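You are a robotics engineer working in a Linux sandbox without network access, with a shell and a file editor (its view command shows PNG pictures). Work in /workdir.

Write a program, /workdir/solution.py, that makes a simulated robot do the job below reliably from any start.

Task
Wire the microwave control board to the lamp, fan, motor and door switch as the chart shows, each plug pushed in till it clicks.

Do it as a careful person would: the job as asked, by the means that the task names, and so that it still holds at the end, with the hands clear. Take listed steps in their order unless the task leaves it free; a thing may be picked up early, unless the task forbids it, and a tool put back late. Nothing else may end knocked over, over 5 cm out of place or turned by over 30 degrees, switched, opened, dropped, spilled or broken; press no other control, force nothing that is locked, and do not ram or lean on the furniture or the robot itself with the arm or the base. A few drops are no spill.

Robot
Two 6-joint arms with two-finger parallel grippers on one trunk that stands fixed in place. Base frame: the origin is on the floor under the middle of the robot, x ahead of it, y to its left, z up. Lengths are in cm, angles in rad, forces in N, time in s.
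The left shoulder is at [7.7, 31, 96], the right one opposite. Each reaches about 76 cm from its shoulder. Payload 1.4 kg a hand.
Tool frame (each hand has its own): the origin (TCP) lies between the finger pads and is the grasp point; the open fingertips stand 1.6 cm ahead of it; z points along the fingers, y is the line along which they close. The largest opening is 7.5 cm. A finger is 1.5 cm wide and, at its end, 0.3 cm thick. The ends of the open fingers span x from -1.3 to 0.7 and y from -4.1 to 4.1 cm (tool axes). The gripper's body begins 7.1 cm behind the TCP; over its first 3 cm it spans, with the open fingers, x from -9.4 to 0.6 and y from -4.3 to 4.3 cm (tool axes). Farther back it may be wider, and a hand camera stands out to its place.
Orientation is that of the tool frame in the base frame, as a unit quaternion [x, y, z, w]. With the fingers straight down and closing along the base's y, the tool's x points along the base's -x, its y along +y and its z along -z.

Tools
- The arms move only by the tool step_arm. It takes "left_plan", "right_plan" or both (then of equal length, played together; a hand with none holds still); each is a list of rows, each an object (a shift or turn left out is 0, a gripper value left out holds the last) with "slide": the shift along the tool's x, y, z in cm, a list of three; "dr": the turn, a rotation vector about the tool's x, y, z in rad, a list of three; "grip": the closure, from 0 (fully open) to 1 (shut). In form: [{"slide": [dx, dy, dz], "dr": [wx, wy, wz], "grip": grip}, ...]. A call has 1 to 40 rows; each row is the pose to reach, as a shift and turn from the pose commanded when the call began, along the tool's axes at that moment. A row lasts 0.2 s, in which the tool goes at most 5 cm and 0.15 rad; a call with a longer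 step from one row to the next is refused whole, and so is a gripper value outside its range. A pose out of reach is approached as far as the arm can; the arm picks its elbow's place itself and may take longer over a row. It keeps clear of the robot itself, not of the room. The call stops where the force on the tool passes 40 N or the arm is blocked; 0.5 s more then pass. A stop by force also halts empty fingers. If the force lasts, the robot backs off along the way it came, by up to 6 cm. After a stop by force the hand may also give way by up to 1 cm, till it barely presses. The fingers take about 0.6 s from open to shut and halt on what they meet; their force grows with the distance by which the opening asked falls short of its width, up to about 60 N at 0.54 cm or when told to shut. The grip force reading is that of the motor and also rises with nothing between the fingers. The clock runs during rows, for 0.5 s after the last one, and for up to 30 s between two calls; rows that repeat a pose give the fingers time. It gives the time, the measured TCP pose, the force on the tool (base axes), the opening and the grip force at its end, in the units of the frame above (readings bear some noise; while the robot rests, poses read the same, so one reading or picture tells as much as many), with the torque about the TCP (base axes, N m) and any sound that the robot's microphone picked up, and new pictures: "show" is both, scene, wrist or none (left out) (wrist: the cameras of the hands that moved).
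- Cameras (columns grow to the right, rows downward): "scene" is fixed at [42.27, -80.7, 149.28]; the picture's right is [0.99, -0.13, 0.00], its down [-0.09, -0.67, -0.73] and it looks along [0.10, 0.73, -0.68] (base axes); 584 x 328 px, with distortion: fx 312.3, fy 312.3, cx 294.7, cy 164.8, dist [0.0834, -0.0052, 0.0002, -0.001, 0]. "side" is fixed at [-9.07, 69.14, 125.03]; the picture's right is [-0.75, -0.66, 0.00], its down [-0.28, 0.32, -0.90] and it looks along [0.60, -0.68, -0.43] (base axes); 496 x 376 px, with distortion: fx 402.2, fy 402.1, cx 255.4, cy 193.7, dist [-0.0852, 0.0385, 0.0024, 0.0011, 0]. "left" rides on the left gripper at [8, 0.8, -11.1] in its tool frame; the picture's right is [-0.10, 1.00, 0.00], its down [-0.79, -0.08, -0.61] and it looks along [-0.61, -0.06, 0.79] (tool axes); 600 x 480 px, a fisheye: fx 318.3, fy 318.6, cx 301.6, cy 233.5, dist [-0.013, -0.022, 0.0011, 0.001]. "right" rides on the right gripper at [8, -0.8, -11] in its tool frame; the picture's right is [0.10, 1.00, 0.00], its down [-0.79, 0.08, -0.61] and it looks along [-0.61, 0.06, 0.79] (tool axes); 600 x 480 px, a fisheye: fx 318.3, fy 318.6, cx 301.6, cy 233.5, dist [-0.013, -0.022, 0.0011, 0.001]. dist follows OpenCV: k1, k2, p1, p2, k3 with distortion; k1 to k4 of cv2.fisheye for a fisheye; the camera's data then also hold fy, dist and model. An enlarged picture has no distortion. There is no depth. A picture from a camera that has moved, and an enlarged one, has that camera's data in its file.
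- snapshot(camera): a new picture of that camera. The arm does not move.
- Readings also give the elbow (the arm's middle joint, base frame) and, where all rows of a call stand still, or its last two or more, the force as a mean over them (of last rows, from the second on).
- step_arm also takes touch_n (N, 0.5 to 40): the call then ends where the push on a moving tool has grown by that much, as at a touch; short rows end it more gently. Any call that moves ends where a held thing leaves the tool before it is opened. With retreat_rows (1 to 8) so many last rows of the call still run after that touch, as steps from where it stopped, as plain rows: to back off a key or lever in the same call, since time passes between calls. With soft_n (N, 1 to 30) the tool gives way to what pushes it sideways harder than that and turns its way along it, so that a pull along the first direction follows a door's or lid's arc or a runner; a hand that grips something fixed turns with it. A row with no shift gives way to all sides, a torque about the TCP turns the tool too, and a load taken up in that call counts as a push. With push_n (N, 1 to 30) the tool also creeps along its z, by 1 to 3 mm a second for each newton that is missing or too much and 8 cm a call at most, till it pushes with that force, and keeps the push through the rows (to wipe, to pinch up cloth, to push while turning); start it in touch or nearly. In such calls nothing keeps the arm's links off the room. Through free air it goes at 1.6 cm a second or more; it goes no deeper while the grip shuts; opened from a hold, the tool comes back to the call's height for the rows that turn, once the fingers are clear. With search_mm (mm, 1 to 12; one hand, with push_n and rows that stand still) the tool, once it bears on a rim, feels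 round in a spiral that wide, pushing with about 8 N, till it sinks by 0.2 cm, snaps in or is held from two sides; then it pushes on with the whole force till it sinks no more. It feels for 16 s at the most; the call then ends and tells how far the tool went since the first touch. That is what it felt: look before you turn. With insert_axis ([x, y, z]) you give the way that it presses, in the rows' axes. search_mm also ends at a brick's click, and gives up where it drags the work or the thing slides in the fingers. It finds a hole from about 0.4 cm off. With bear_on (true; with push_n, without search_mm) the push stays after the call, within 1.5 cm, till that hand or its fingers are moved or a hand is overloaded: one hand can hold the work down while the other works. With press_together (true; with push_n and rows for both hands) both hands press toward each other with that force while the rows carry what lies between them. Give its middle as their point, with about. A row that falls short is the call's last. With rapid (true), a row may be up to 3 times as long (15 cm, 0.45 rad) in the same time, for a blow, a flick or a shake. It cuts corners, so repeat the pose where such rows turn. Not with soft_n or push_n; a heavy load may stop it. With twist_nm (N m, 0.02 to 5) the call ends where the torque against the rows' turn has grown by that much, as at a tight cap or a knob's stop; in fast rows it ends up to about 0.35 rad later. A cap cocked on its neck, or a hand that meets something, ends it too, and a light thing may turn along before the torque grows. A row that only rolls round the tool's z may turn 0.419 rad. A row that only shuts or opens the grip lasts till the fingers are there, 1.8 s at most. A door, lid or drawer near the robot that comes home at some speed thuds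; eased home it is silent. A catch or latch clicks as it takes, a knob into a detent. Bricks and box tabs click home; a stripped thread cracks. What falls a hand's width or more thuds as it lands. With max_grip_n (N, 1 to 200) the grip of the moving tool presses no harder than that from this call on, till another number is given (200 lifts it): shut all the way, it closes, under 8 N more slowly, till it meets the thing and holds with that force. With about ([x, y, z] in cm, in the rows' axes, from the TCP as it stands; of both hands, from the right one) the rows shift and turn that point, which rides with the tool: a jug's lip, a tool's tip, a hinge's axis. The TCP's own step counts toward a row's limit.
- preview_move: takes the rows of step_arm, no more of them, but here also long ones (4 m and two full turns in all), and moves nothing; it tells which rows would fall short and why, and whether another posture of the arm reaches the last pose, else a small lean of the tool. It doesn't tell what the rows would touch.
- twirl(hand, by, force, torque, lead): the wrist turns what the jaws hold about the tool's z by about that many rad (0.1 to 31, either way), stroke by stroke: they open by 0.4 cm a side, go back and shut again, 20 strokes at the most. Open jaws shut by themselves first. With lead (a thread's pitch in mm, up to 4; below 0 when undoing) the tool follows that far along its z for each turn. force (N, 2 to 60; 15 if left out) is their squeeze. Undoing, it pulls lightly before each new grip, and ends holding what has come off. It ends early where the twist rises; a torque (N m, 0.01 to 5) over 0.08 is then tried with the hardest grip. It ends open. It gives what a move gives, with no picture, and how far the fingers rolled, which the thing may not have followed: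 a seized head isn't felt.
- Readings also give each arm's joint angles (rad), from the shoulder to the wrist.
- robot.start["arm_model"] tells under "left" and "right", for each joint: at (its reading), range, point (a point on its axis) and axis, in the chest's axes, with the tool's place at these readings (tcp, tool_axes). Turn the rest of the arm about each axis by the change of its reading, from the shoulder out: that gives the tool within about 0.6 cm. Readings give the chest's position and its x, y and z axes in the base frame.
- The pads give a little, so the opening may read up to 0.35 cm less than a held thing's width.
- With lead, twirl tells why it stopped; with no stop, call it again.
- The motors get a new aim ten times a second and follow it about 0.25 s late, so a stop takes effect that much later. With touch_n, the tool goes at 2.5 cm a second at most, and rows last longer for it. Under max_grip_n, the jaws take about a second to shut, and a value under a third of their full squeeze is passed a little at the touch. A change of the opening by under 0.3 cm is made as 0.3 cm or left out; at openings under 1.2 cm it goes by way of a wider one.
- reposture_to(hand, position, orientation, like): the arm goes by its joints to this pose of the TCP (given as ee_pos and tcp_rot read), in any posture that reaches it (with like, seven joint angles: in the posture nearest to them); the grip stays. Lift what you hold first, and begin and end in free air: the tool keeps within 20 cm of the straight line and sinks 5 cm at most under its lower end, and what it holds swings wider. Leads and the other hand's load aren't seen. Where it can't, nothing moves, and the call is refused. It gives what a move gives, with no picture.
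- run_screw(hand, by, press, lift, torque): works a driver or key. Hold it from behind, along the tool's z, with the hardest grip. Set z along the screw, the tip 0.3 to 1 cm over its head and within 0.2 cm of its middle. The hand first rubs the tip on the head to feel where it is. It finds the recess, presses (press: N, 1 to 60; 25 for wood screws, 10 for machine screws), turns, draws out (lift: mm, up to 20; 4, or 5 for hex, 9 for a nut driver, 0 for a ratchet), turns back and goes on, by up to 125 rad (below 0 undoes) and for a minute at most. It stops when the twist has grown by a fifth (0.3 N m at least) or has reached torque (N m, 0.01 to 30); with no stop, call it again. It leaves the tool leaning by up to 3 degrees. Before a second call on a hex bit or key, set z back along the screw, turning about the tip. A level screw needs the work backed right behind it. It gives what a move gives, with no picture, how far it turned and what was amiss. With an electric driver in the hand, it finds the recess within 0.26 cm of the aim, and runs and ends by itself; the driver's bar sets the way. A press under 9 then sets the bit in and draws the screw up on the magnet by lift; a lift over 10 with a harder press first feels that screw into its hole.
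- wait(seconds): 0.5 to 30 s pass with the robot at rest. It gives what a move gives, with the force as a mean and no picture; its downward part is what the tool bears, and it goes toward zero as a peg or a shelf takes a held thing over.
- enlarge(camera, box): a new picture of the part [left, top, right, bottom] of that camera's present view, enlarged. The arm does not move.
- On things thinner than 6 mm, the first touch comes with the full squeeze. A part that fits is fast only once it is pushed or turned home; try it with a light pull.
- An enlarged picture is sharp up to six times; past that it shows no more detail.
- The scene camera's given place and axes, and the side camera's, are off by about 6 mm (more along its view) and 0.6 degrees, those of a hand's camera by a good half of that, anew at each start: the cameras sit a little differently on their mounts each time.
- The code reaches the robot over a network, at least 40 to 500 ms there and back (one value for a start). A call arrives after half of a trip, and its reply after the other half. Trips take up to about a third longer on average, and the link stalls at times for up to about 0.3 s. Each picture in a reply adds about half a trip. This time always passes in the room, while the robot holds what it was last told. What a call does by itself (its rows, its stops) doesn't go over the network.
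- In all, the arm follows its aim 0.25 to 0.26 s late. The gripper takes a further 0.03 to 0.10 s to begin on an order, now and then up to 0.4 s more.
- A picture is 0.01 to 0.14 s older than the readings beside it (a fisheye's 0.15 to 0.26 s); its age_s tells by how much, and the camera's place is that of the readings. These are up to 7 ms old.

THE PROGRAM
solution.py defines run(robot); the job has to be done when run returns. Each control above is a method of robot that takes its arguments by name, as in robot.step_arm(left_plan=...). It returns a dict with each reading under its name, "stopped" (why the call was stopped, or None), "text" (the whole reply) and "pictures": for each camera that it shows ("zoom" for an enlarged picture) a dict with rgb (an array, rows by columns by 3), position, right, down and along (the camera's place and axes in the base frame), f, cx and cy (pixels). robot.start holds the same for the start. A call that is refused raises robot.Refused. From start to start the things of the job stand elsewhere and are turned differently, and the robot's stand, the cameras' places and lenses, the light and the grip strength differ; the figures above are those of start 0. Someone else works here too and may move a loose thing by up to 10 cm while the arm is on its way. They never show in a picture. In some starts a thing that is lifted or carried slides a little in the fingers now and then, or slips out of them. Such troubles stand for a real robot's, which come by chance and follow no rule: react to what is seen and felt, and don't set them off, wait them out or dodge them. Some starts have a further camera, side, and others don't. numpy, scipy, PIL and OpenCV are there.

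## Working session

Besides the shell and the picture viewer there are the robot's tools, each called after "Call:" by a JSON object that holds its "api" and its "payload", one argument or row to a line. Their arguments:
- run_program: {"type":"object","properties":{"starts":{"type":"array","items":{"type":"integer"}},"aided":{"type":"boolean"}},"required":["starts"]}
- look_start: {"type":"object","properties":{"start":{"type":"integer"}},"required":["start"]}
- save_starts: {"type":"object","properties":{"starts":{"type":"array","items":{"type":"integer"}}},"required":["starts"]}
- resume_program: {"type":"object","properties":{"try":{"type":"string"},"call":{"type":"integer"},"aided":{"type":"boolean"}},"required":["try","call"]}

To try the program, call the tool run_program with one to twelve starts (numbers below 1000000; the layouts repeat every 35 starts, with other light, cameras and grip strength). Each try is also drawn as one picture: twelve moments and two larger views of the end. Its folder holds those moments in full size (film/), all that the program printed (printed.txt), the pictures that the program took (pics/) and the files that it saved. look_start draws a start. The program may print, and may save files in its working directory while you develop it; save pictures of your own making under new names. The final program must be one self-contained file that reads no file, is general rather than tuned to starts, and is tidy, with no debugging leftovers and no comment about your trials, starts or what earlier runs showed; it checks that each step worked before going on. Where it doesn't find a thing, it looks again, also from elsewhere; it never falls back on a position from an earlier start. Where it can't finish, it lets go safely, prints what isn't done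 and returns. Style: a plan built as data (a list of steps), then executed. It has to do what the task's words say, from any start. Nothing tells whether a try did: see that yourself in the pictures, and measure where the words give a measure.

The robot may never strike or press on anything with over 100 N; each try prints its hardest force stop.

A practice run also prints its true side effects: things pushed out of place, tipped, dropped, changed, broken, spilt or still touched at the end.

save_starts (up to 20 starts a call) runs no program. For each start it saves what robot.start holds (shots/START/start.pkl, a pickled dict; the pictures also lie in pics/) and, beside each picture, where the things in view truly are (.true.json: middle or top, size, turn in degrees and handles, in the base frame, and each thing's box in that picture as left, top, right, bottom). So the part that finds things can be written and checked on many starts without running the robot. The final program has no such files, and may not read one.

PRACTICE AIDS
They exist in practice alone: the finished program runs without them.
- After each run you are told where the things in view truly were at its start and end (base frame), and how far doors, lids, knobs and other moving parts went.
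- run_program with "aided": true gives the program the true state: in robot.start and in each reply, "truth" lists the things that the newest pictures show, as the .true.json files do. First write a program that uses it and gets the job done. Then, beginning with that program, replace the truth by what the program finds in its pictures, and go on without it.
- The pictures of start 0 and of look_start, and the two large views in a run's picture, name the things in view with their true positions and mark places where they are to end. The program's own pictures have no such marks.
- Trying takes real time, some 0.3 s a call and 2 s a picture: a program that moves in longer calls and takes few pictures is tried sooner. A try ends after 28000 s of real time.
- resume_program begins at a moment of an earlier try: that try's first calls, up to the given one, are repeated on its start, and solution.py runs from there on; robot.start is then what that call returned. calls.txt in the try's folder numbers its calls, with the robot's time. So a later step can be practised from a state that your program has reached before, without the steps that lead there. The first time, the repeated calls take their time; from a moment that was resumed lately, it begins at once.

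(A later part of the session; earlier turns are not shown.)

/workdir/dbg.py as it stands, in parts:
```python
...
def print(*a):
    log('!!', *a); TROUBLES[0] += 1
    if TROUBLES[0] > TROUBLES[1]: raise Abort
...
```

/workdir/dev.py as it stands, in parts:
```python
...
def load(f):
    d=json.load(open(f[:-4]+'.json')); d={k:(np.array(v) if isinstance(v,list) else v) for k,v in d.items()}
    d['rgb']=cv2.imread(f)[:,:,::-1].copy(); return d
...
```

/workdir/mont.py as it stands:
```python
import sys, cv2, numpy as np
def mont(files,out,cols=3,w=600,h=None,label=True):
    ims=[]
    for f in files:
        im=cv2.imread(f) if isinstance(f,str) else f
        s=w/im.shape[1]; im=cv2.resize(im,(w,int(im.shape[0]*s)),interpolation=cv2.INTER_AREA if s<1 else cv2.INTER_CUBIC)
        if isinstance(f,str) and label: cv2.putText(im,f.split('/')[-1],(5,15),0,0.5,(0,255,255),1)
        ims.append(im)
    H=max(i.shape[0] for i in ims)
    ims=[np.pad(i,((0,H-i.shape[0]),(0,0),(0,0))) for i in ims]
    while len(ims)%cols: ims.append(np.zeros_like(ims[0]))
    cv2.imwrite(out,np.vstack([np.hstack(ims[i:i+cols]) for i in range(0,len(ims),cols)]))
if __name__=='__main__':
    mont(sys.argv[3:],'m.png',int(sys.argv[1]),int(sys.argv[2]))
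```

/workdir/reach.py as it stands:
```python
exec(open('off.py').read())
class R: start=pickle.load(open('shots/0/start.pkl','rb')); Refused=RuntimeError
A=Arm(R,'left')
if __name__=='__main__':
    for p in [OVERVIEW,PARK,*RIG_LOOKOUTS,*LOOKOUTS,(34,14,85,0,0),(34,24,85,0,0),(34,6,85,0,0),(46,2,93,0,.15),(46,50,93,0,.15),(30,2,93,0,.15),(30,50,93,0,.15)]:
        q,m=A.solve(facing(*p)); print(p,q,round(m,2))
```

View /workdir/m.png

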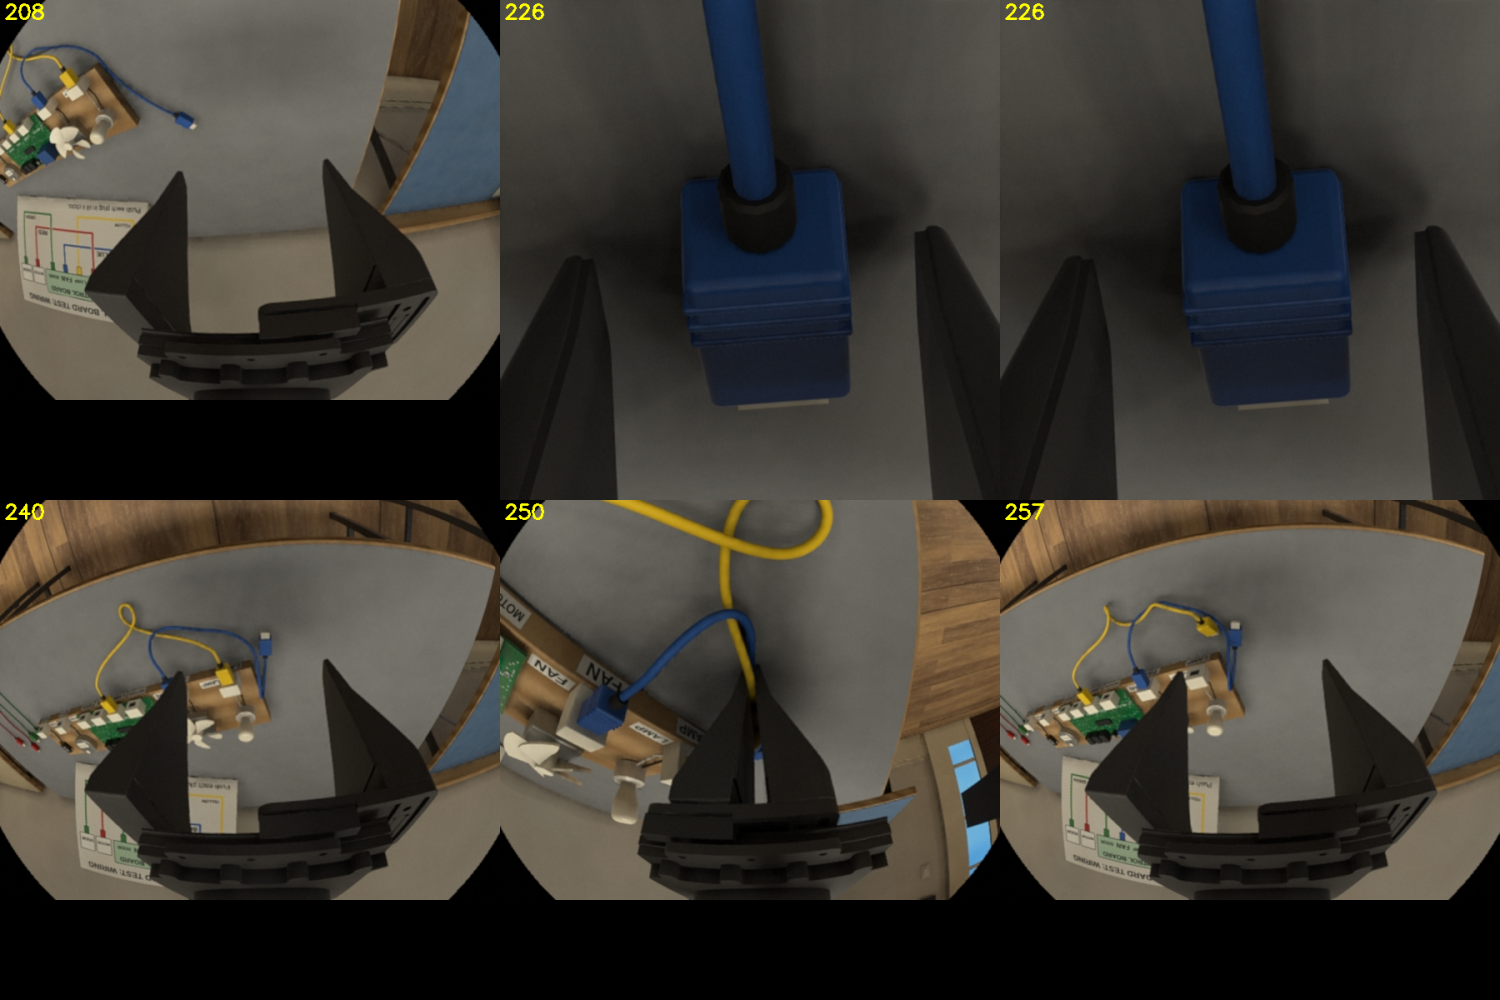

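```bash
cd /workdir && cat t3.py | head -30; ls shots | head -50 | tr '\n' ' '; ls shots/3 shots/3/pics; python3 - <<'EOF'
import pickle
s=pickle.load(open('/workdir/shots/3/start.pkl','rb'))
print(s['arm_model']['left']['range'], s['arm_model']['left']['point'], s['arm_model']['left']['tcp'])
EOF
```

```text
exec(open('reach.py').read().split("if __name__")[0])
import time
from mont import mont
def bench2(r,n):
    r='/workdir/runs/'+r; s=shots(r)[n]; j=Wiring(R); h=j.hand=j.hands[s['side']]
    h.mount=s['mount']; h.width=s['width']; h.reading=s['camera']@inv(s['mount'])
    j.rig=s['rig']; j.held=s['held']; j.filled=s['filled']; j.colour=s['colour']; h.view=pic(r,n)
    h.look=lambda:h.view; h.zoom=lambda *a,**k:h.view
    return j
def mark(j,im,P,c,rad=1):
    for u in j.hand.view.project(apply(inv(j.hand.camera),np.reshape(P,(-1,3)))): cv2.circle(im,tuple(np.round(u*2).astype(int)),rad,c,-1)
if __name__=='__main__':
  ims=[]
  for a in sys.argv[1:]:
    r,n=a.split(':'); j=bench2(r,int(n)); t=time.time(); j.see_bench(); t1=time.time()-t
    im=cv2.resize(j.hand.view.rgb[:,:,::-1],None,fx=2,fy=2)
    print('##',a,j.hand.side,flat(j.rig),round(t1,1),{c:(len(j.spots[c]),len(j.leads[c]),len(j.loose_lead(c)),j.pinned(c)) for c in COLOURS})
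    for c in COLOURS: mark(j,im,j.loose_lead(c),(255,255,255)); mark(j,im,j.spots[c],(0,0,0),4)
    here=[c for c in COLOURS if (j.spots[c][:1,1]*j.hand.sign>0).any()]; up=j.uppermost(here); print(' upper',up)
    for c in [c for c in here if c==up or j.pinned(c)]:
        j.colour=c; t=time.time(); plugs=j.spots[c][:2]
        try:
            hand,stretch,grasp,along=j.pinch_for(plugs,LEAD/2); t1=time.time()-t; h0=j.hand; j.hand=hand
            goal,behind=j.clear_place(stretch,grasp,max(along,LEAD-along)-1.3); j.hand=h0
            print(' hoist',c,hand.side,flat(stretch),show(grasp@inv(pinch(0)))[3:],round(along,1),'->',flat(goal),behind,round(t1,1),round(time.time()-t,1))
            mark(j,im,stretch[:3,3],(255,0,255),6); mark(j,im,goal[:3,3]+np.outer(np.arange(18),behind),(255,0,255),3)
        except Trouble as e: print(' trouble',c,e,round(time.time()-t,1)); j.hand=h0
    ims.append(im)
  mont(ims,'m.png',2,800)
0 1 10 11 12 13 14 15 16 17 18 19 2 20 21 22 23 24 25 26 27 28 29 3 30 31 32 33 34 4 5 6 7 8 9 shots/3:
pics
start.pkl

shots/3/pics:
000_left.json
000_left.png
000_left.true.json
000_right.json
000_right.png
000_right.true.json
000_scene.json
000_scene.png
000_scene.true.json
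000_side.json
000_side.png
000_side.true.json
[[-2.58309, 3.01942], [-1.53589, 2.05949], [0.0, 0.0], [0.03491, 3.05433], [-1.53589, 1.53589], [0.03491, 3.10669], [-2.05949, 2.05949]] [[6.0, 30.0, -4.09], [7.62, 31.18, 0.0], [7.62, 31.18, 0.0], [9.87, 32.82, 26.25], [29.93, 47.48, 30.6], [33.14, 49.84, 23.22], [29.96, 47.53, 19.67]] [25.57, 47.56, 6.56]
```

```bash
cd /workdir && cat src/a_vision.py
```

```text
"""Wire the microwave control board: plug four two-ended harnesses into the test rig as the chart shows.

Lengths are in cm and angles in rad. A pose is a 4 x 4 matrix. The frames of the rig and of a plug have
x along the way a plug goes in, y to the left and z up.
"""
import re
from itertools import combinations, product

import cv2
import numpy as np
from numpy.linalg import inv, norm
from scipy.sparse.csgraph import dijkstra, minimum_spanning_tree
from scipy.spatial import ConvexHull
from scipy.spatial.distance import cdist
from scipy.spatial.transform import Rotation

# ---------------------------------------------------------------- geometry


def rot(vector):
    return Rotation.from_rotvec(vector).as_matrix()


def rotvec(R):
    return Rotation.from_matrix(R).as_rotvec()


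def pose(R=np.eye(3), p=(0, 0, 0)):
    T = np.eye(4)
    T[:3, :3], T[:3, 3] = R, p
    return T


def shift(x=0.0, y=0.0, z=0.0):
    return pose(p=(x, y, z))


def turn(x=0.0, y=0.0, z=0.0):
    return pose(rot([x, y, z]))


def twist(v):
    return pose(rot(v[3:]), v[:3])


def untwist(T):
    return np.r_[T[:3, 3], rotvec(T[:3, :3])]


def apply(T, points):
    return np.asarray(points) @ T[:3, :3].T + T[:3, 3]


def unit(v):
    return v / np.maximum(norm(v, axis=-1, keepdims=True), 1e-12)


def heading(T):
    return np.arctan2(T[1, 0], T[0, 0])


def level(x, y, z, yaw=0.0):
    return pose(rot([0, 0, yaw]), (x, y, z))


def upright(T):
    return level(*T[:3, 3], heading(T))


def apart(A, B):
    return norm(A[:3, 3] - B[:3, 3])


def gap(points, others):
    """The least distance between two sets of points."""
    return cdist(np.reshape(points, (-1, 3)), np.reshape(others, (-1, 3))).min(initial=99)


def blend(A, B, t):
    """The pose at the share t of the straight way from A to B."""
    return pose(rot(rotvec(B[:3, :3] @ A[:3, :3].T) * t) @ A[:3, :3], A[:3, 3] + (B[:3, 3] - A[:3, 3]) * t)


# ---------------------------------------------------------------- pictures

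# Paints as (lightness, hue in degrees, chroma) against the grey table, in log-opponent colour.
PAINTS = dict(table=(0, 0, 0), white=(0.25, 0, 0), label=(0.08, 0, 0), black=(-0.65, 0, 0), wood=(0, 68, 0.42),
              pcb=(-0.2, 172, 0.5), relay=(-0.1, -118, 0.5), yellow=(0, 84, 1.0), blue=(-0.18, -118, 0.64),
              red=(-0.3, 34, 0.88), green=(-0.24, 153, 0.44))
OPPONENT = np.array([[0.2, 0.2, 0.2], [0.71, -0.71, 0], [0.41, 0.41, -0.82]], np.float32)


def paint_tone(name):
    light, hue, chroma = PAINTS[name]
    return np.array([light, chroma * np.cos(np.radians(hue)), chroma * np.sin(np.radians(hue))])


class View:
    """A picture with its lens. Its tone is given against the grey of the table."""

    def __init__(self, picture, grey=None):
        self.rgb = picture["rgb"]
        axes = np.array([picture["right"], picture["down"], picture["along"]]).T
        self.given = pose(Rotation.from_matrix(axes).as_matrix(), picture["position"])
        self.f = np.array([picture["f"], picture.get("fy", picture["f"])])
        self.c = np.array([picture["cx"], picture["cy"]])
        self.lens = [*picture["dist"][::-1], 1] if picture.get("model") == "fisheye" else None
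        self.scale = max(1.0, self.f[0] / 640)
        tone = np.log(cv2.GaussianBlur(self.rgb.astype(np.float32), (0, 0), 0.7) + 12) @ OPPONENT.T
        if grey is None:
            grey = np.median(tone[(tone[..., 0] > 2.5) & (norm(tone[..., 1:], axis=2) < 0.25)], axis=0)
        self.grey, self.tone = grey, tone - grey
        self.size = np.array(tone.shape[1::-1])

    def project(self, X):
        if self.lens is None:
            return X[..., :2] / np.maximum(X[..., 2:], 1e-3) * self.f + self.c
        r = np.maximum(np.hypot(X[..., 0], X[..., 1]), 1e-9)
        a = np.minimum(np.arctan2(r, X[..., 2]), 1.4)
        return X[..., :2] * (a * np.polyval(self.lens, a * a) / r)[..., None] * self.f + self.c

    def ray(self, uv):
        m = (np.asarray(uv, float) - self.c) / self.f
        if self.lens is not None:
            r = a = np.maximum(norm(m, axis=-1, keepdims=True), 1e-9)
            for _ in range(5):
                a = np.minimum(r / np.polyval(self.lens, a * a), 1.4)
            m = m * np.tan(a) / r
        return unit(np.concatenate([m, np.ones_like(m[..., :1])], axis=-1))

    def shows(self, uv, margin=3):
        inside = ((uv > margin) & (uv < self.size - 1 - margin)).all(axis=-1)
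        return inside if self.lens is None else inside & (norm(uv - self.c, axis=-1) < 0.99 * self.f[0] - margin)

    def mask(self, paint, share=0.5):
        """The pixels that have a paint's hue and that share of its chroma."""
        _, hue, chroma = PAINTS[paint]
        a, b = self.tone[..., 1], self.tone[..., 2]
        off = (np.degrees(np.arctan2(b, a)) - hue + 180) % 360 - 180
        return ((np.abs(off) < (10 if paint == "yellow" else 16)) & (np.hypot(a, b) > share * chroma)).astype(np.uint8)


def sample(image, uv):
    uv = uv.astype(np.float32)
    return cv2.remap(image, uv[..., 0], uv[..., 1], cv2.INTER_LINEAR, borderMode=cv2.BORDER_REPLICATE)


def block(xs, ys, zs, radius=0.0):
    """The corners of a box, with its edges rounded by the radius."""
    arc = np.radians([0, 30, 60, 90]) if radius else [0.0]
    ball = radius * np.array([(np.cos(a) * np.cos(b), np.sin(a) * np.cos(b), np.sin(b)) for a in arc for b in arc])
    middle, half = np.mean([xs, ys, zs], axis=1), np.ptp([xs, ys, zs], axis=1) / 2 - radius
    return np.concatenate([middle + (half + ball) * (x, y, z) for x in (-1, 1) for y in (-1, 1) for z in (-1, 1)])


def rod(*rings):
    """The corners of a twelve-sided rod along x, from rings (x, radius)."""
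    return np.array([(x, r * np.cos(a), r * np.sin(a)) for x, r in rings for a in np.arange(12) * np.pi / 6])


def both(half):
    return -half, half


class Model:
    """A thing made of convex parts (paint, corners). A part with no paint only hides."""

    def __init__(self, parts, spacing):
        self.tones = np.array([paint_tone(p) if p else [np.nan] * 3 for p, _ in parts] + [paint_tone("table")])
        planes, edges = [], []
        for paint, corners in parts:
            hull = ConvexHull(corners)
            planes.append(np.unique(hull.equations.round(6), axis=0))
            for i, neighbours in enumerate(hull.neighbors if paint else ()):
                for j in neighbours[neighbours > i]:
                    a, b = corners[np.intersect1d(hull.simplices[i], hull.simplices[j])]
                    if norm(a - b) > 0.14 and norm(hull.equations[i] - hull.equations[j]) > 1e-3:
                        count = int(np.clip(norm(a - b) / spacing, 2 + (norm(a - b) > 0.5), 17 / spacing))
                        for t in (np.arange(count) + 0.8) / (count + 0.6):
                            edges.append([*(a + t * (b - a)), *unit(b - a), *hull.equations[i], *hull.equations[j]])
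        self.planes, self.first = np.concatenate(planes), np.cumsum([0] + [len(p) for p in planes[:-1]])
        self.points, self.along, self.face_a, self.face_b = np.split(np.array(edges), [3, 6, 10], axis=1)

    def cast(self, eye, rays):
        """The part that each ray meets first (-1 for none), and how far off."""
        rate = rays @ self.planes[:, :3].T + 1e-12
        t = -(self.planes @ [*eye, 1]) / rate
        near = np.maximum.reduceat(np.where(rate < 0, t, -1e6), self.first, axis=1)
        far = np.minimum.reduceat(np.where(rate > 0, t, 1e6), self.first, axis=1)
        t = np.where((near <= far) & (near > 0), near, 1e6)
        return np.where(t.min(axis=1) < 1e6, t.argmin(axis=1), -1), t.min(axis=1)

    def distance(self, points):
        """How far points lie outside the thing, at least."""
        return np.maximum.reduceat(points @ self.planes[:, :3].T + self.planes[:, 3], self.first, axis=1).min(axis=1)

    def covers(self, T, X):
        """Which points in the camera's frame lie behind the thing, with the thing at T."""
        back = inv(T)
        return self.cast(back[:3, 3], unit(X @ back[:3, :3].T))[1] < norm(X, axis=1)

    def outline(self, T, hidden=None, view=None):
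        """The edge points seen with the model at T in the camera: places, directions across, steps in tone."""
        eye = inv(T)[:, 3]
        rim = (self.face_a @ eye > 0) != (self.face_b @ eye > 0)
        if view is not None:
            rim &= view.shows(view.project(apply(T, self.points)))
        points, rays = self.points[rim], self.points[rim] - eye[:3]
        across = unit(np.cross(self.along[rim], rays))
        (a, ta), (b, tb) = (self.cast(eye[:3], unit(rays + s * across)) for s in (0.001, -0.001))
        step = np.nan_to_num(self.tones[a] - self.tones[b])
        seen = (np.minimum(ta, tb) > norm(rays, axis=1) - 0.03) & (norm(step, axis=1) > 0.12)
        if hidden is not None:
            seen &= ~hidden(apply(T, points))
        return points[seen], across[seen], step[seen]


def find_edges(view, T, points, across, step, reach):
    """Look across each outline point for its step in tone. Gives the pixels, the normals and which were found."""
    uv = view.project(apply(T, points))
    t = unit(view.project(apply(T, points + 0.01 * np.cross(across, unit(points - inv(T)[:3, 3])))) - uv)
    n = np.c_[-t[:, 1], t[:, 0]]
    n *= np.sign(((view.project(apply(T, points + 0.01 * across)) - uv) * n).sum(axis=1))[:, None]
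    gap = int(round(6 * np.sqrt(view.scale)))
    way = np.arange(-int(2 * reach) - gap, int(2 * reach) + gap + 1) / 2
    line = uv[:, None] + n[:, None] * way[:, None]
    profile = sum(sample(view.tone, line + (k * view.scale * t)[:, None]) for k in (-1, 0, 1)) / 3
    profile = (profile * (step / (step ** 2).sum(axis=1)[:, None])[:, None]).sum(axis=2)
    rise, way = profile[:, gap:] - profile[:, :-gap], (way[gap:] + way[:-gap]) / 2
    mid = rise[:, 1:-1]
    merit = np.minimum(mid, 0.6) * (1 - 0.5 * (way[1:-1] / (reach + gap / 4)) ** 2)
    merit = np.where((mid >= rise[:, 2:]) & (mid > rise[:, :-2]), merit, 0)
    j, rows = merit.argmax(axis=1) + 1, np.arange(len(uv))
    a, b, c = rise[rows, j - 1], rise[rows, j], rise[rows, j + 1]
    offset = way[j] + np.clip(0.25 * (a - c) / np.minimum(a - 2 * b + c, -1e-6), -0.5, 0.5)
    return uv + n * offset[:, None], n, merit.max(axis=1) > 0.15


def fit(pairs, T, spread, hidden=None, prior=None, reaches=(7, 4, 3, 2)):
    """Refine a thing's pose T in the camera by its edges, from pairs of model and view. It is held near the prior
    by the spread of each of its six freedoms. Gives the pose and the share of the outline that is borne out."""
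    prior, stiffness = T if prior is None else prior, 1 / np.square(spread)
    for reach in reaches:
        matches, total = [], 0
        for model, view in pairs:
            points, across, step = model.outline(T, hidden, view)
            if len(points):
                uv, n, found = find_edges(view, T, points, across, step, reach * view.scale)
                matches.append((view, points[found], uv[found], n[found]))
                total += len(points)
        if total < 20:
            return T, 0.0

        def misses(T):
            return np.concatenate([((v.project(apply(T, P)) - uv) * n).sum(axis=1) / v.scale for v, P, uv, n in matches])

        for width in (0.5, 0.5, 0.3, 0.3):
            r = misses(T)
            J = np.array([misses(T @ twist(d)) - r for d in np.eye(6) * 1e-4]).T / 1e-4
            w = 4 / (1 + (r / (width * reach)) ** 2) ** 2
            T = T @ twist(-np.linalg.solve(J.T @ (J * w[:, None]) + np.diag(stiffness),
                                           J.T @ (w * r) + stiffness * untwist(inv(prior) @ T)))
    return T, (np.abs(misses(T)) < 1).sum() / total


def best_pose(model, view, poses, sway, hidden=None, blur=2.5):
    """Of the poses, each with the camera swayed by up to that angle, the one whose outline lies best on edges."""
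    image = cv2.GaussianBlur(view.tone, (0, 0), blur)
    slopes = [cv2.Sobel(image, cv2.CV_32F, dx, 1 - dx, scale=blur / 3.2) for dx in (1, 0)]
    count = int(sway * view.f[0] / (1.3 * blur))
    angles = np.arange(-count, count + 1) * 1.3 * blur / view.f[0]
    sways = Rotation.from_rotvec([(x, y, 0) for x in angles for y in angles]).as_matrix()
    ranked = []
    for T in poses:
        outline = model.outline(T, hidden)
        keep = np.flatnonzero(view.shows(view.project(apply(T, outline[0])), -10))
        if len(keep) < 20:
            ranked.append((0.0, T))
            continue
        points, across, step = (a[keep[::1 + len(keep) // 300]] for a in outline)
        X = apply(T, points)
        n = unit(view.project(apply(T, points + 0.01 * across)) - view.project(X))
        uv = view.project(np.einsum("kij,nj->kni", sways, X))
        step = step / (step ** 2).sum(axis=1)[:, None]
        rise = sum((sample(slopes[k], uv) * step).sum(axis=2) * n[:, k] for k in (0, 1))
        merit = (np.clip(rise, -0.3, 0.6) * view.shows(uv)).mean(axis=1)
        ranked.append((merit.max(), pose(sways[merit.argmax()]) @ T))
    return [T for _, T in sorted(ranked, key=lambda item: -item[0])]


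# ---------------------------------------------------------------- the things

TABLE = 74.0                                       # height of the bench
FACE, HOLE = -5.72, 3.56                           # the sockets' fronts and the height of their holes, in the rig
SOCKETS = (20.5, 13.0, 5.7, 1.9, -1.9, -5.7, -13.0, -20.5)   # from left to right, as on the chart
SHOULDER, TIP = 0.8, 1.6                           # where a plug's body and its nose end, from its middle
LEAD = 37.0                                        # length of a harness between the middles of its plugs
COLOURS = ("yellow", "blue", "green", "red")


def rig_model(spacing):
    boxes = [("wood", both(5.74), both(23.5), (0.2, 2.0)), ("pcb", (-5.6, 4.0), both(8.47), (2.46, 2.62)),
             ("relay", (0.75, 3.47), (3.48, 6.78), (2.62, 5.0)),
             (None, (-1.5, 5.7), (9.5, 16.5), (2, 7.2)), (None, (0, 4), (18.8, 22.4), (2, 7.2)),
             (None, (-0.5, 5), (-15.6, -10.4), (2, 4)), (None, (0, 4), (-22, -19), (2, 3.6)),
             (None, (0.5, 4.2), (-6.8, 2.5), (2.6, 4.3))]
    for y in SOCKETS:
        boxes += [("white", (FACE, FACE + 1.7), (y - 1.19, y + 1.19), (2.62 if abs(y) < 8 else 2.0, 4.58)),
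                  ("black", (FACE - 0.001, FACE), (y - 0.565, y + 0.565), (HOLE - 0.36, HOLE + 0.36)),
                  ("label", (-5.741, -5.74), (y - 1.695, y + 1.695), (0.53, 1.7))]
    return Model([(paint, block(*ranges)) for paint, *ranges in boxes], spacing)


def plug_model(colour):
    return Model([(colour, block((-1.6, SHOULDER), both(0.745), both(0.655), 0.11)),
                  ("white", block((SHOULDER - 0.01, TIP - 0.03), both(0.505), both(0.302))),
                  ("black", rod((-1.59, 0.339), (-2.3, 0.339), (-2.35, 0.29))),
                  (None, rod((-2.34, 0.23), (-3.8, 0.3))),
                  *((colour, block((x - 0.046, x + 0.046), both(0.78), both(0.66))) for x in (-1.25, -0.95, -0.65))], 0.07)


RIG, RIG_CLOSE = rig_model(0.35), rig_model(0.1)
PLUGS = {colour: plug_model(colour) for colour in COLOURS}
PLUG_HULL = Model([("black", block((-1.7, SHOULDER + 0.05), both(0.83), both(0.72))),
                   ("black", block((-4, TIP), both(0.55), both(0.35)))], 1.0)


def on_plane(camera, rays, z):
    """Where rays of a camera meet the level plane at height z."""
    d = rays @ camera[:3, :3].T
    return camera[:3, 3] + d * ((z - camera[2, 3]) / np.minimum(d[..., 2:], -1e-3))


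def thick_spots(view, camera, colour, z):
    """The places at height z where a patch of that colour is as thick as a plug, the thickest first."""
    mask = cv2.morphologyEx(view.mask(colour), cv2.MORPH_CLOSE, np.ones((3, 3), np.uint8))
    depth = cv2.GaussianBlur(cv2.distanceTransform(np.pad(mask, 1), cv2.DIST_L2, 5)[1:-1, 1:-1], (0, 0), view.scale)
    v, u = np.nonzero((depth >= cv2.dilate(depth, np.ones((5, 5), np.uint8))) & (depth > 1.5))
    rays = view.ray(np.c_[u, v])
    places = on_plane(camera, rays, z)
    radii = depth[v, u] * norm(places - camera[:3, 3], axis=1) / view.f[0]
    if view.lens is None:
        radii *= rays[:, 2] ** 1.5
    spots = []
    for i in np.argsort(-radii):
        if 0.42 < radii[i] < 1.35 and all(norm(places[i] - p) > 1.5 for p in spots):
            spots.append(places[i])
    return spots


def thinned(points, cell):
    """The mean of the points in each cell of a grid."""
    group = np.unique(np.round(points / cell), axis=0, return_inverse=True)[1].ravel()
    return np.array([np.bincount(group, points[:, k]) for k in range(3)]).T / np.bincount(group)[:, None]


def trace(points, starts):
    """How far along a lead each of its points lies from the nearest start; inf where it is cut off from them."""
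    if not len(points) or not len(starts):
        return np.full(len(points), np.inf)
    spans = cdist(points, points)
    linked = (spans < 1) | (minimum_spanning_tree(spans).toarray() > 0) & (spans < 2.5)
    return dijkstra(spans * linked, directed=False, indices=cdist(starts, points).argmin(axis=1), min_only=True)


def passes_under(points, others):
    """How often a lead is cut off from view by another."""
    tree = minimum_spanning_tree(cdist(points, points)).tocoo()
    return sum(0.33 < length < 1.2 and gap((points[i] + points[j]) / 2, others) < 0.2
               for i, j, length in zip(tree.row, tree.col, tree.data))


def thin_stretches(places):
    """From the places of a lead's pixels, level poses along its straight stretches, about a centimetre apart."""
    places, stretches = thinned(places, 0.08), []
    for seed in thinned(places, 1.0):
        near = places[norm(places - seed, axis=1) < 1.5]
        if len(near) > 12:
            sizes, axes = np.linalg.eigh(np.cov(near.T))
            if sizes[2] > 0.65 ** 2 and sizes[1] < 0.27 ** 2:
                stretches.append(level(*near.mean(axis=0), np.arctan2(axes[1, 2], axes[0, 2])))
    return stretches


def plug_marks(view, T, colour):
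    """How well a plug at T in the camera has its colour on the body, a pale nose and a dark boot (0 to 1)."""
    model, eye = PLUGS[colour], inv(T)[:3, 3]
    grid = np.stack(np.meshgrid(np.arange(-2.15, 1.6, 0.1), (-0.2, 0, 0.2), (-0.15, 0.15)), axis=-1).reshape(-1, 3)
    box, _ = model.cast(eye, unit(grid - eye))
    uv = view.project(apply(T, grid))[None]
    tone, painted = sample(view.tone, uv)[0], sample(view.mask(colour), uv)[0] > 0
    body = (box == 0) | (box > 3)
    light = np.median(tone[body, 0]) - PAINTS[colour][0]
    pale = (norm(tone[:, 1:], axis=1) < 0.6 * PAINTS[colour][2]) & (tone[:, 0] > light - 0.1)
    parts = [painted[body], pale[box == 1], (tone[:, 0] < light - 0.3)[box == 2]]
    return np.mean([part.mean() for part in parts if len(part) > 3])


def find_plug(view, camera, colour, spot, hidden=None, yaws=np.arange(0, 6.28, 0.2618)):
    """Fit a plug that lies near a spot: flat, on its side or tilted by its lead. Gives its pose in the camera and
    the fit's merit."""
    model, best = PLUGS[colour], (None, 0.0)
    blur = 0.09 * view.f[0] / norm(spot - camera[:3, 3])
    for tilts in ([(0, 0), (90, 0)], [(45, 0), (-45, 0), (0, 28), (90, 28), (0, -24), (90, -24)]):
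        for roll, slope in np.radians(tilts):
            poses = [inv(camera) @ level(*spot, yaw) @ turn(y=slope) @ shift(0.4) @ turn(x=roll) for yaw in yaws]
            for T in best_pose(model, view, poses, 0.6 / norm(spot - camera[:3, 3]), hidden, max(blur, 1.2))[:3]:
                T, merit = fit([(model, view)], T, (1, 1, 1, 0.07, 0.07, 0.2), hidden, reaches=(6, 4, 3, 2, 2))
                merit *= min(1.0, 0.15 + plug_marks(view, T, colour))
                if merit > best[1]:
                    best = (T, merit)
        if best[1] > 0.9:
            break
    return best


def find_rig(view, camera, hidden):
    """Search a wide picture for the rig by its green board. Gives its pose in the camera and the fit's merit."""
    mask = cv2.morphologyEx(view.mask("pcb"), cv2.MORPH_CLOSE, np.ones((5, 5), np.uint8))
    count, labels, stats, _ = cv2.connectedComponentsWithStats(cv2.morphologyEx(mask, cv2.MORPH_OPEN, np.ones((5, 5), np.uint8)))
    best = (None, 0.0)
    for label in 1 + np.argsort(-stats[1:, cv2.CC_STAT_AREA])[:2]:
        v, u = np.nonzero(labels == label)
        x, y, _ = np.median(on_plane(camera, view.ray(np.c_[u, v]), TABLE + 2.6), axis=0)
        poses = [inv(camera) @ level(x, y, TABLE + dz, yaw) @ shift(1) for yaw in np.arange(-0.6, 0.61, 0.04) for dz in (-1, 1)]
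        for T in best_pose(RIG, view, poses, 0.12, hidden, 3.0)[:3]:
            found = fit([(RIG, view)], T, (3, 3, 3, 0.2, 0.2, 0.2), hidden, reaches=(9, 7, 5, 4, 3, 2))
            best = max(best, found, key=lambda item: item[1])
        if best[1] > 0.55:
            break
    return best


def behind_gripper(mount, width):
    """A test for the points in a hand camera's frame that its own gripper hides."""
    eye = mount[:3, 3]

    def hidden(X):
        d = apply(mount, X) - eye
        d = np.where(np.abs(d) < 1e-6, 1e-6, d)
        t = (0.65 - eye[0]) / d[:, 0]
        out, z = np.abs(eye[1] + t * d[:, 1]) - width / 2, eye[2] + t * d[:, 2]
        hit = (t > 0) & (t < 1.1) & ((z < -3.3) & (out < 3.6) | (z < 1.8) & (out > -0.1) & (out < 1.1 - 0.4 * z))
        for side in (-1, 1):
            t = (side * (width / 2 - 0.1) - eye[1]) / d[:, 1]
            x, z = eye[0] + t * d[:, 0], eye[2] + t * d[:, 2]
            hit |= (t > 0) & (t < 1) & (z < 1.8) & (x < 0.8) & (x > z - 2.1)
        return hit

    return hidden
```

```bash
cd /workdir && cat src/b_hand.py
```

```text
# ---------------------------------------------------------------- the arms

JOINTS = [0, 1, 3, 4, 5, 6]                                    # the six joints among the seven readings
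SLACK = np.array([5.5, 20, 11, 12, 9, 8]) / 1000               # how far friction lets each joint trail its aim
STIFFNESS = np.array([80, 75, 75, 15, 12.5, 15]) * 100.0       # N cm per rad
WEIGHTS = np.array([1, 1, 1, 20, 20, 20.0])                    # how a miss in turn counts against one in place
DOWN = turn(y=np.pi)                                           # fingers down, closing along y
OPEN = 7.5


class Trouble(Exception):
    """A step did not work out."""


def facing(x, y, z, yaw=0.0, pitch=0.0):
    """A tool pose with the fingers down, tilted forward by pitch and turned by yaw."""
    return level(x, y, z, yaw) @ turn(y=-pitch) @ DOWN


class Arm:
    """One arm, led by its joints so that their friction and give can be allowed for."""

    def __init__(self, robot, side):
        self.robot, self.side, self.sign = robot, side, 1 if side == "left" else -1
        model, chest = robot.start["arm_model"][side], np.array([0, 0, robot.start["chest position"][2]])
        self.zero, self.limits = np.array(model["at"])[JOINTS], np.array(model["range"])[JOINTS]
        self.points, self.axes = np.array(model["point"])[JOINTS] + chest, unit(np.array(model["axis"])[JOINTS])
        self.tool = pose(Rotation.from_matrix(np.array(model["tool_axes"]).T).as_matrix(), model["tcp"] + chest)
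        self.tilt, self.rise = np.zeros(3), 0.0                # how the hand truly lies against its readings
        self.aim, self.clicks = self.zero.copy(), 0
        self.read(robot.start)

    def read(self, reply):
        self.reply = reply
        self.clicks += bool(re.search(r"heard:.*(snap|click)", reply["text"]))
        self.width = reply[self.side + "_width"]
        self.force = np.array(reply.get(self.side + "_mean force", reply[self.side + "_contact_force"]))
        q = np.array(reply[self.side + "_joint angles"])[JOINTS]
        T, J = self.forward(q)
        self.reading = pose(T[:3, :3], reply[self.side + "_ee_pos"])
        self.q = q + self.joint_step(J, self.reading, T, 3.0)
        return reply

    def forward(self, q):
        """The tool's pose at these joint angles, and its Jacobian."""
        R, t, axes, points = np.eye(3), np.zeros(3), [], []
        for axis, point, Ri in zip(self.axes, self.points, rot(self.axes * (q - self.zero)[:, None])):
            axes.append(R @ axis)
            points.append(R @ point + t)
            R, t = R @ Ri, t + R @ (point - Ri @ point)
        T = pose(R, t) @ self.tool
        return T, np.vstack([np.cross(axes, T[:3, 3] - points).T, np.transpose(axes)])

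    @staticmethod
    def joint_step(J, goal, T, damping):
        miss, J = np.r_[goal[:3, 3] - T[:3, 3], rotvec(goal[:3, :3] @ T[:3, :3].T)] * WEIGHTS, J * WEIGHTS[:, None]
        return np.linalg.solve(J.T @ J + damping * np.eye(6), J.T @ miss)

    def corrected(self, T, way=1):
        """The true pose for a reading (way 1), or the reading for a true pose (way -1)."""
        azimuth = np.arctan2(T[1, 3] - self.points[0, 1], T[0, 3] - self.points[0, 0])
        return pose(rot(rot([0, 0, azimuth]) @ self.tilt * way) @ T[:3, :3], T[:3, 3] + [0, 0, self.rise * way])

    @property
    def pose(self):
        return self.corrected(self.reading)

    def solve(self, T, q=None, margin=0.03, bend=0.55):
        """The joint angles that come nearest to a tool pose, that far inside the joints' ranges and with the elbow
        that much bent, and by how much they miss it."""
        goal = self.corrected(T, -1)
        if q is None:
            azimuth = np.arctan2(T[1, 3] - self.points[0, 1], T[0, 3] - self.points[0, 0])
            roll = (azimuth - np.arctan2(-T[0, 1], T[1, 1]) + np.pi) % (2 * np.pi) - np.pi
            q = np.array([azimuth, 0.7, 1.3, 0.8, np.pi / 2, roll])
        low, high = self.limits[:, 0] + margin, self.limits[:, 1] - margin
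        low[2] = bend
        for _ in range(20):
            q = np.clip(q, low, high)
            now, J = self.forward(q)
            step = self.joint_step(J, goal, now, 0.2)
            step = self.joint_step(J * ~((q <= low) & (step < 0) | (q >= high) & (step > 0)), goal, now, 0.2)
            if np.abs(step).max() < 1e-5:
                break
            q = q + step * min(1.0, 0.4 / np.abs(step).max())
        return np.clip(q, low, high), norm(untwist(inv(now) @ goal) * WEIGHTS)

    def reaches(self, T):
        """Whether the arm takes that pose with ease."""
        return norm(T[:3, 3] - self.points[0]) < 76 and self.solve(T, margin=0.1, bend=0.85)[1] < 0.05

    def nearest(self, T, q):
        """The joint angles for a pose, or for one close to it where it is just out of reach."""
        q, miss = self.solve(T, q)
        if miss > 8:
            raise Trouble(f"the {self.side} arm can't reach there")
        return q

    def play(self, aims, width=None):
        """Send joint aims as rows, cut to the rows' limits, with the fingers going to that opening. Gives why the
        arm was stopped, if it was."""
        rows, grip = [], {} if width is None else dict(grip=1 - width / OPEN)
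        for aim in aims:
            last = rows[-1] if rows else self.aim
            step = untwist(inv(self.forward(last)[0]) @ self.forward(aim)[0])
            count = int(max(norm(step[:3]) / 4.5, norm(step[3:]) / 0.135)) + 1
            rows += [last + (aim - last) * (i + 1) / count for i in range(count)]
        for first in range(0, len(rows), 40):
            origin, part = inv(self.forward(self.aim)[0]), rows[first:first + 40]
            steps = [untwist(origin @ self.forward(aim)[0]).tolist() for aim in part]
            plan = [dict(slide=s[:3], dr=s[3:], **grip) for s in steps]
            stopped = self.read(self.robot.step_arm(**{self.side + "_plan": plan}))["stopped"]
            self.aim = part[-1]
            if stopped:
                self.anchor()
                return stopped
        return None

    def anchor(self):
        """Aim the motors afresh at where the arm is. Rows count from their aim, which a stop or a detour changes."""
        self.aim, T = self.q.copy(), self.forward(self.q)[0]
        self.read(self.robot.reposture_to(hand=self.side, position=T[:3, 3].tolist(), like=np.insert(self.q, 2, 0).tolist(),
                                          orientation=Rotation.from_matrix(T[:3, :3]).as_quat().tolist()))

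    def route(self, goals, stride=3.0):
        """The joint angles along straight ways through the goals."""
        way, last = [self.q], self.pose
        for goal in goals:
            step = untwist(inv(last) @ goal)
            count = int(max(norm(step[:3]) / stride, norm(step[3:]) / (0.04 * stride))) + 1
            for i in range(count):
                way.append(self.nearest(blend(last, goal, (i + 1) / count), way[-1]))
            last = goal
        return way

    def follow(self, way, width=None):
        """Go along joint angles, with each aim ahead by its joint's slack, easing into the last one."""
        way = [*way[:-1], *(way[-1] + (way[-2] - way[-1]) * share for share in (0.4, 0.1, 0))]
        aims, lead, last = [], self.aim - self.q, way[0]
        for q in way[1:]:
            moving = np.abs(q - last) > 0.0012
            lead, last = np.where(moving, SLACK * np.sign(q - last), lead), np.where(moving, q, last)
            aims.append(q + lead)
        return self.play(aims + aims[-1:] * 2, width)

    def move(self, *goals, stride=3.0, width=None, free=False):
        """Go straight through the goals. A move through free air also shows whether the aims are still known."""
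        way = self.route(goals, stride)
        stopped = self.follow(way, width)
        if stopped:
            raise Trouble(f"the {self.side} arm {stopped}")
        if free and (np.abs(self.q - way[-1]) > 0.012 + SLACK).any():
            log('  resync', (1000 * (self.q - way[-1])).round()) #D
            self.anchor()

    def settle(self, goal, within=0.07, loose=(0, 0, 0), tries=5):
        """Go to a pose and nudge the joints until the readings agree with it, less so along the loose direction.
        Shoulder and elbow move in jerks, so the last bit is left to the other joints."""
        self.move(goal, stride=1.5)
        weigh = np.diag([1, 1, 1, 2.0, 2.0, 2.0])
        weigh[:3, :3] -= 0.7 * np.outer(loose, loose)
        for _ in range(tries):
            now, J = self.pose, weigh @ self.forward(self.q)[1]
            miss = weigh @ np.r_[goal[:3, 3] - now[:3, 3], rotvec(goal[:3, :3] @ now[:3, :3].T)]
            if norm(miss) < within:
                break
            for used in ([0, 3, 4, 5], [0, 1, 3, 4, 5], [0, 1, 2, 3, 4, 5]):
                step = np.zeros(6)
                step[used] = np.linalg.solve(J[:, used].T @ J[:, used] + 0.05 * np.eye(len(used)), J[:, used].T @ miss)
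                if norm(miss - J @ step) < 0.8 * within:
                    break
            way, lead = np.sign(step), self.aim - self.q
            lead = way * np.maximum(0.7 * SLACK + np.abs(step), way * lead + np.minimum(np.abs(step), 0.004))
            self.play([np.where(np.abs(step) * norm(J, axis=0) > 0.25 * within, self.q + lead, self.aim)])
        self.nudges = _ #D

    def push(self, q, forces):
        """From the joint angles q, set the aims so far off that the soft joints press with these forces in turn."""
        leads = np.array(forces) @ self.forward(q)[1][:3] / STIFFNESS
        self.play(q + leads + 0.8 * np.clip(1.5 * leads, -SLACK, SLACK))

    def grip(self, width):
        self.play([self.aim] * 3, width)


class Hand(Arm):
    """An arm with its camera."""

    def __init__(self, robot, side):
        super().__init__(robot, side)
        self.view = View(robot.start["pictures"][side])
        self.mount = inv(self.reading) @ self.view.given

    @property
    def camera(self):
        return self.pose @ self.mount

    @property
    def hidden(self):
        return behind_gripper(self.mount, self.width)

    def look(self):
        self.view = View(self.robot.snapshot(camera=self.side)["pictures"][self.side])
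        return self.view

    def zoom(self, points, least=100):
        """An enlarged picture that holds these points (base frame)."""
        uv = self.view.project(apply(inv(self.camera), points))
        half = min(max(least, *np.ptp(uv, axis=0)) / 2, 200)
        middle = np.clip((uv.min(axis=0) + uv.max(axis=0)) / 2, half, self.view.size - half)
        box = np.r_[middle - half, middle + half].round().astype(int).tolist()
        return View(self.robot.enlarge(camera=self.side, box=box)["pictures"]["zoom"], self.view.grey)

    def learn(self, T, height, tilt=1.0):
        """Correct the readings by a thing at T in the camera that is known to lie level at that height."""
        azimuth = np.arctan2(self.reading[1, 3] - self.points[0, 1], self.reading[0, 3] - self.points[0, 0])
        self.tilt = self.tilt + tilt * rot([0, 0, -azimuth]) @ np.cross((self.camera @ T)[:3, 2], [0, 0, 1])
        self.rise += height - (self.camera @ T)[2, 3]
        return upright(self.camera @ T)

    def calibrate(self):
        """Find where the camera truly sits on the hand from the two open fingertips, seen against the bench."""
        tips = np.array([[0.62, side * (self.width / 2 + 0.13), 1.6] for side in (-1, 1)])
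        view = self.zoom(apply(self.pose, np.r_[tips + [0, -0.8, 0], tips + [0, 0.8, 0]]))
        rays = []
        for u, v in view.project(apply(inv(self.mount), tips)).astype(int):
            top, left = max(v - 55, 0), max(u - 45, 0)
            patch = view.tone[top:v + 55, left:u + 45]
            low, high = np.percentile(patch[..., 0], (3, 60))
            dark = (patch[..., 0] < (low + high) / 2) & (norm(patch[..., 1:], axis=2) < 0.25)
            _, labels, stats, _ = cv2.connectedComponentsWithStats(dark.astype(np.uint8))
            if high - low < 0.15 or len(stats) < 2:
                return False
            rows, columns = np.nonzero(labels == 1 + stats[1:, cv2.CC_STAT_AREA].argmax())
            rays.append(view.ray([left + columns[rows <= rows.min() + 4].mean(), top + rows.min()]))
        rays = np.array(rays) @ self.mount[:3, :3].T
        across = [np.eye(3) - np.outer(ray, ray) for ray in rays]
        eye = np.linalg.solve(sum(across), sum(A @ tip for A, tip in zip(across, tips)))
        log(self.side, 'mount', self.mount[:3, 3], eye) #D
        if norm(eye - self.mount[:3, 3]) > 1.3:
            return False
        self.mount[:3, 3] = eye
        return True
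```

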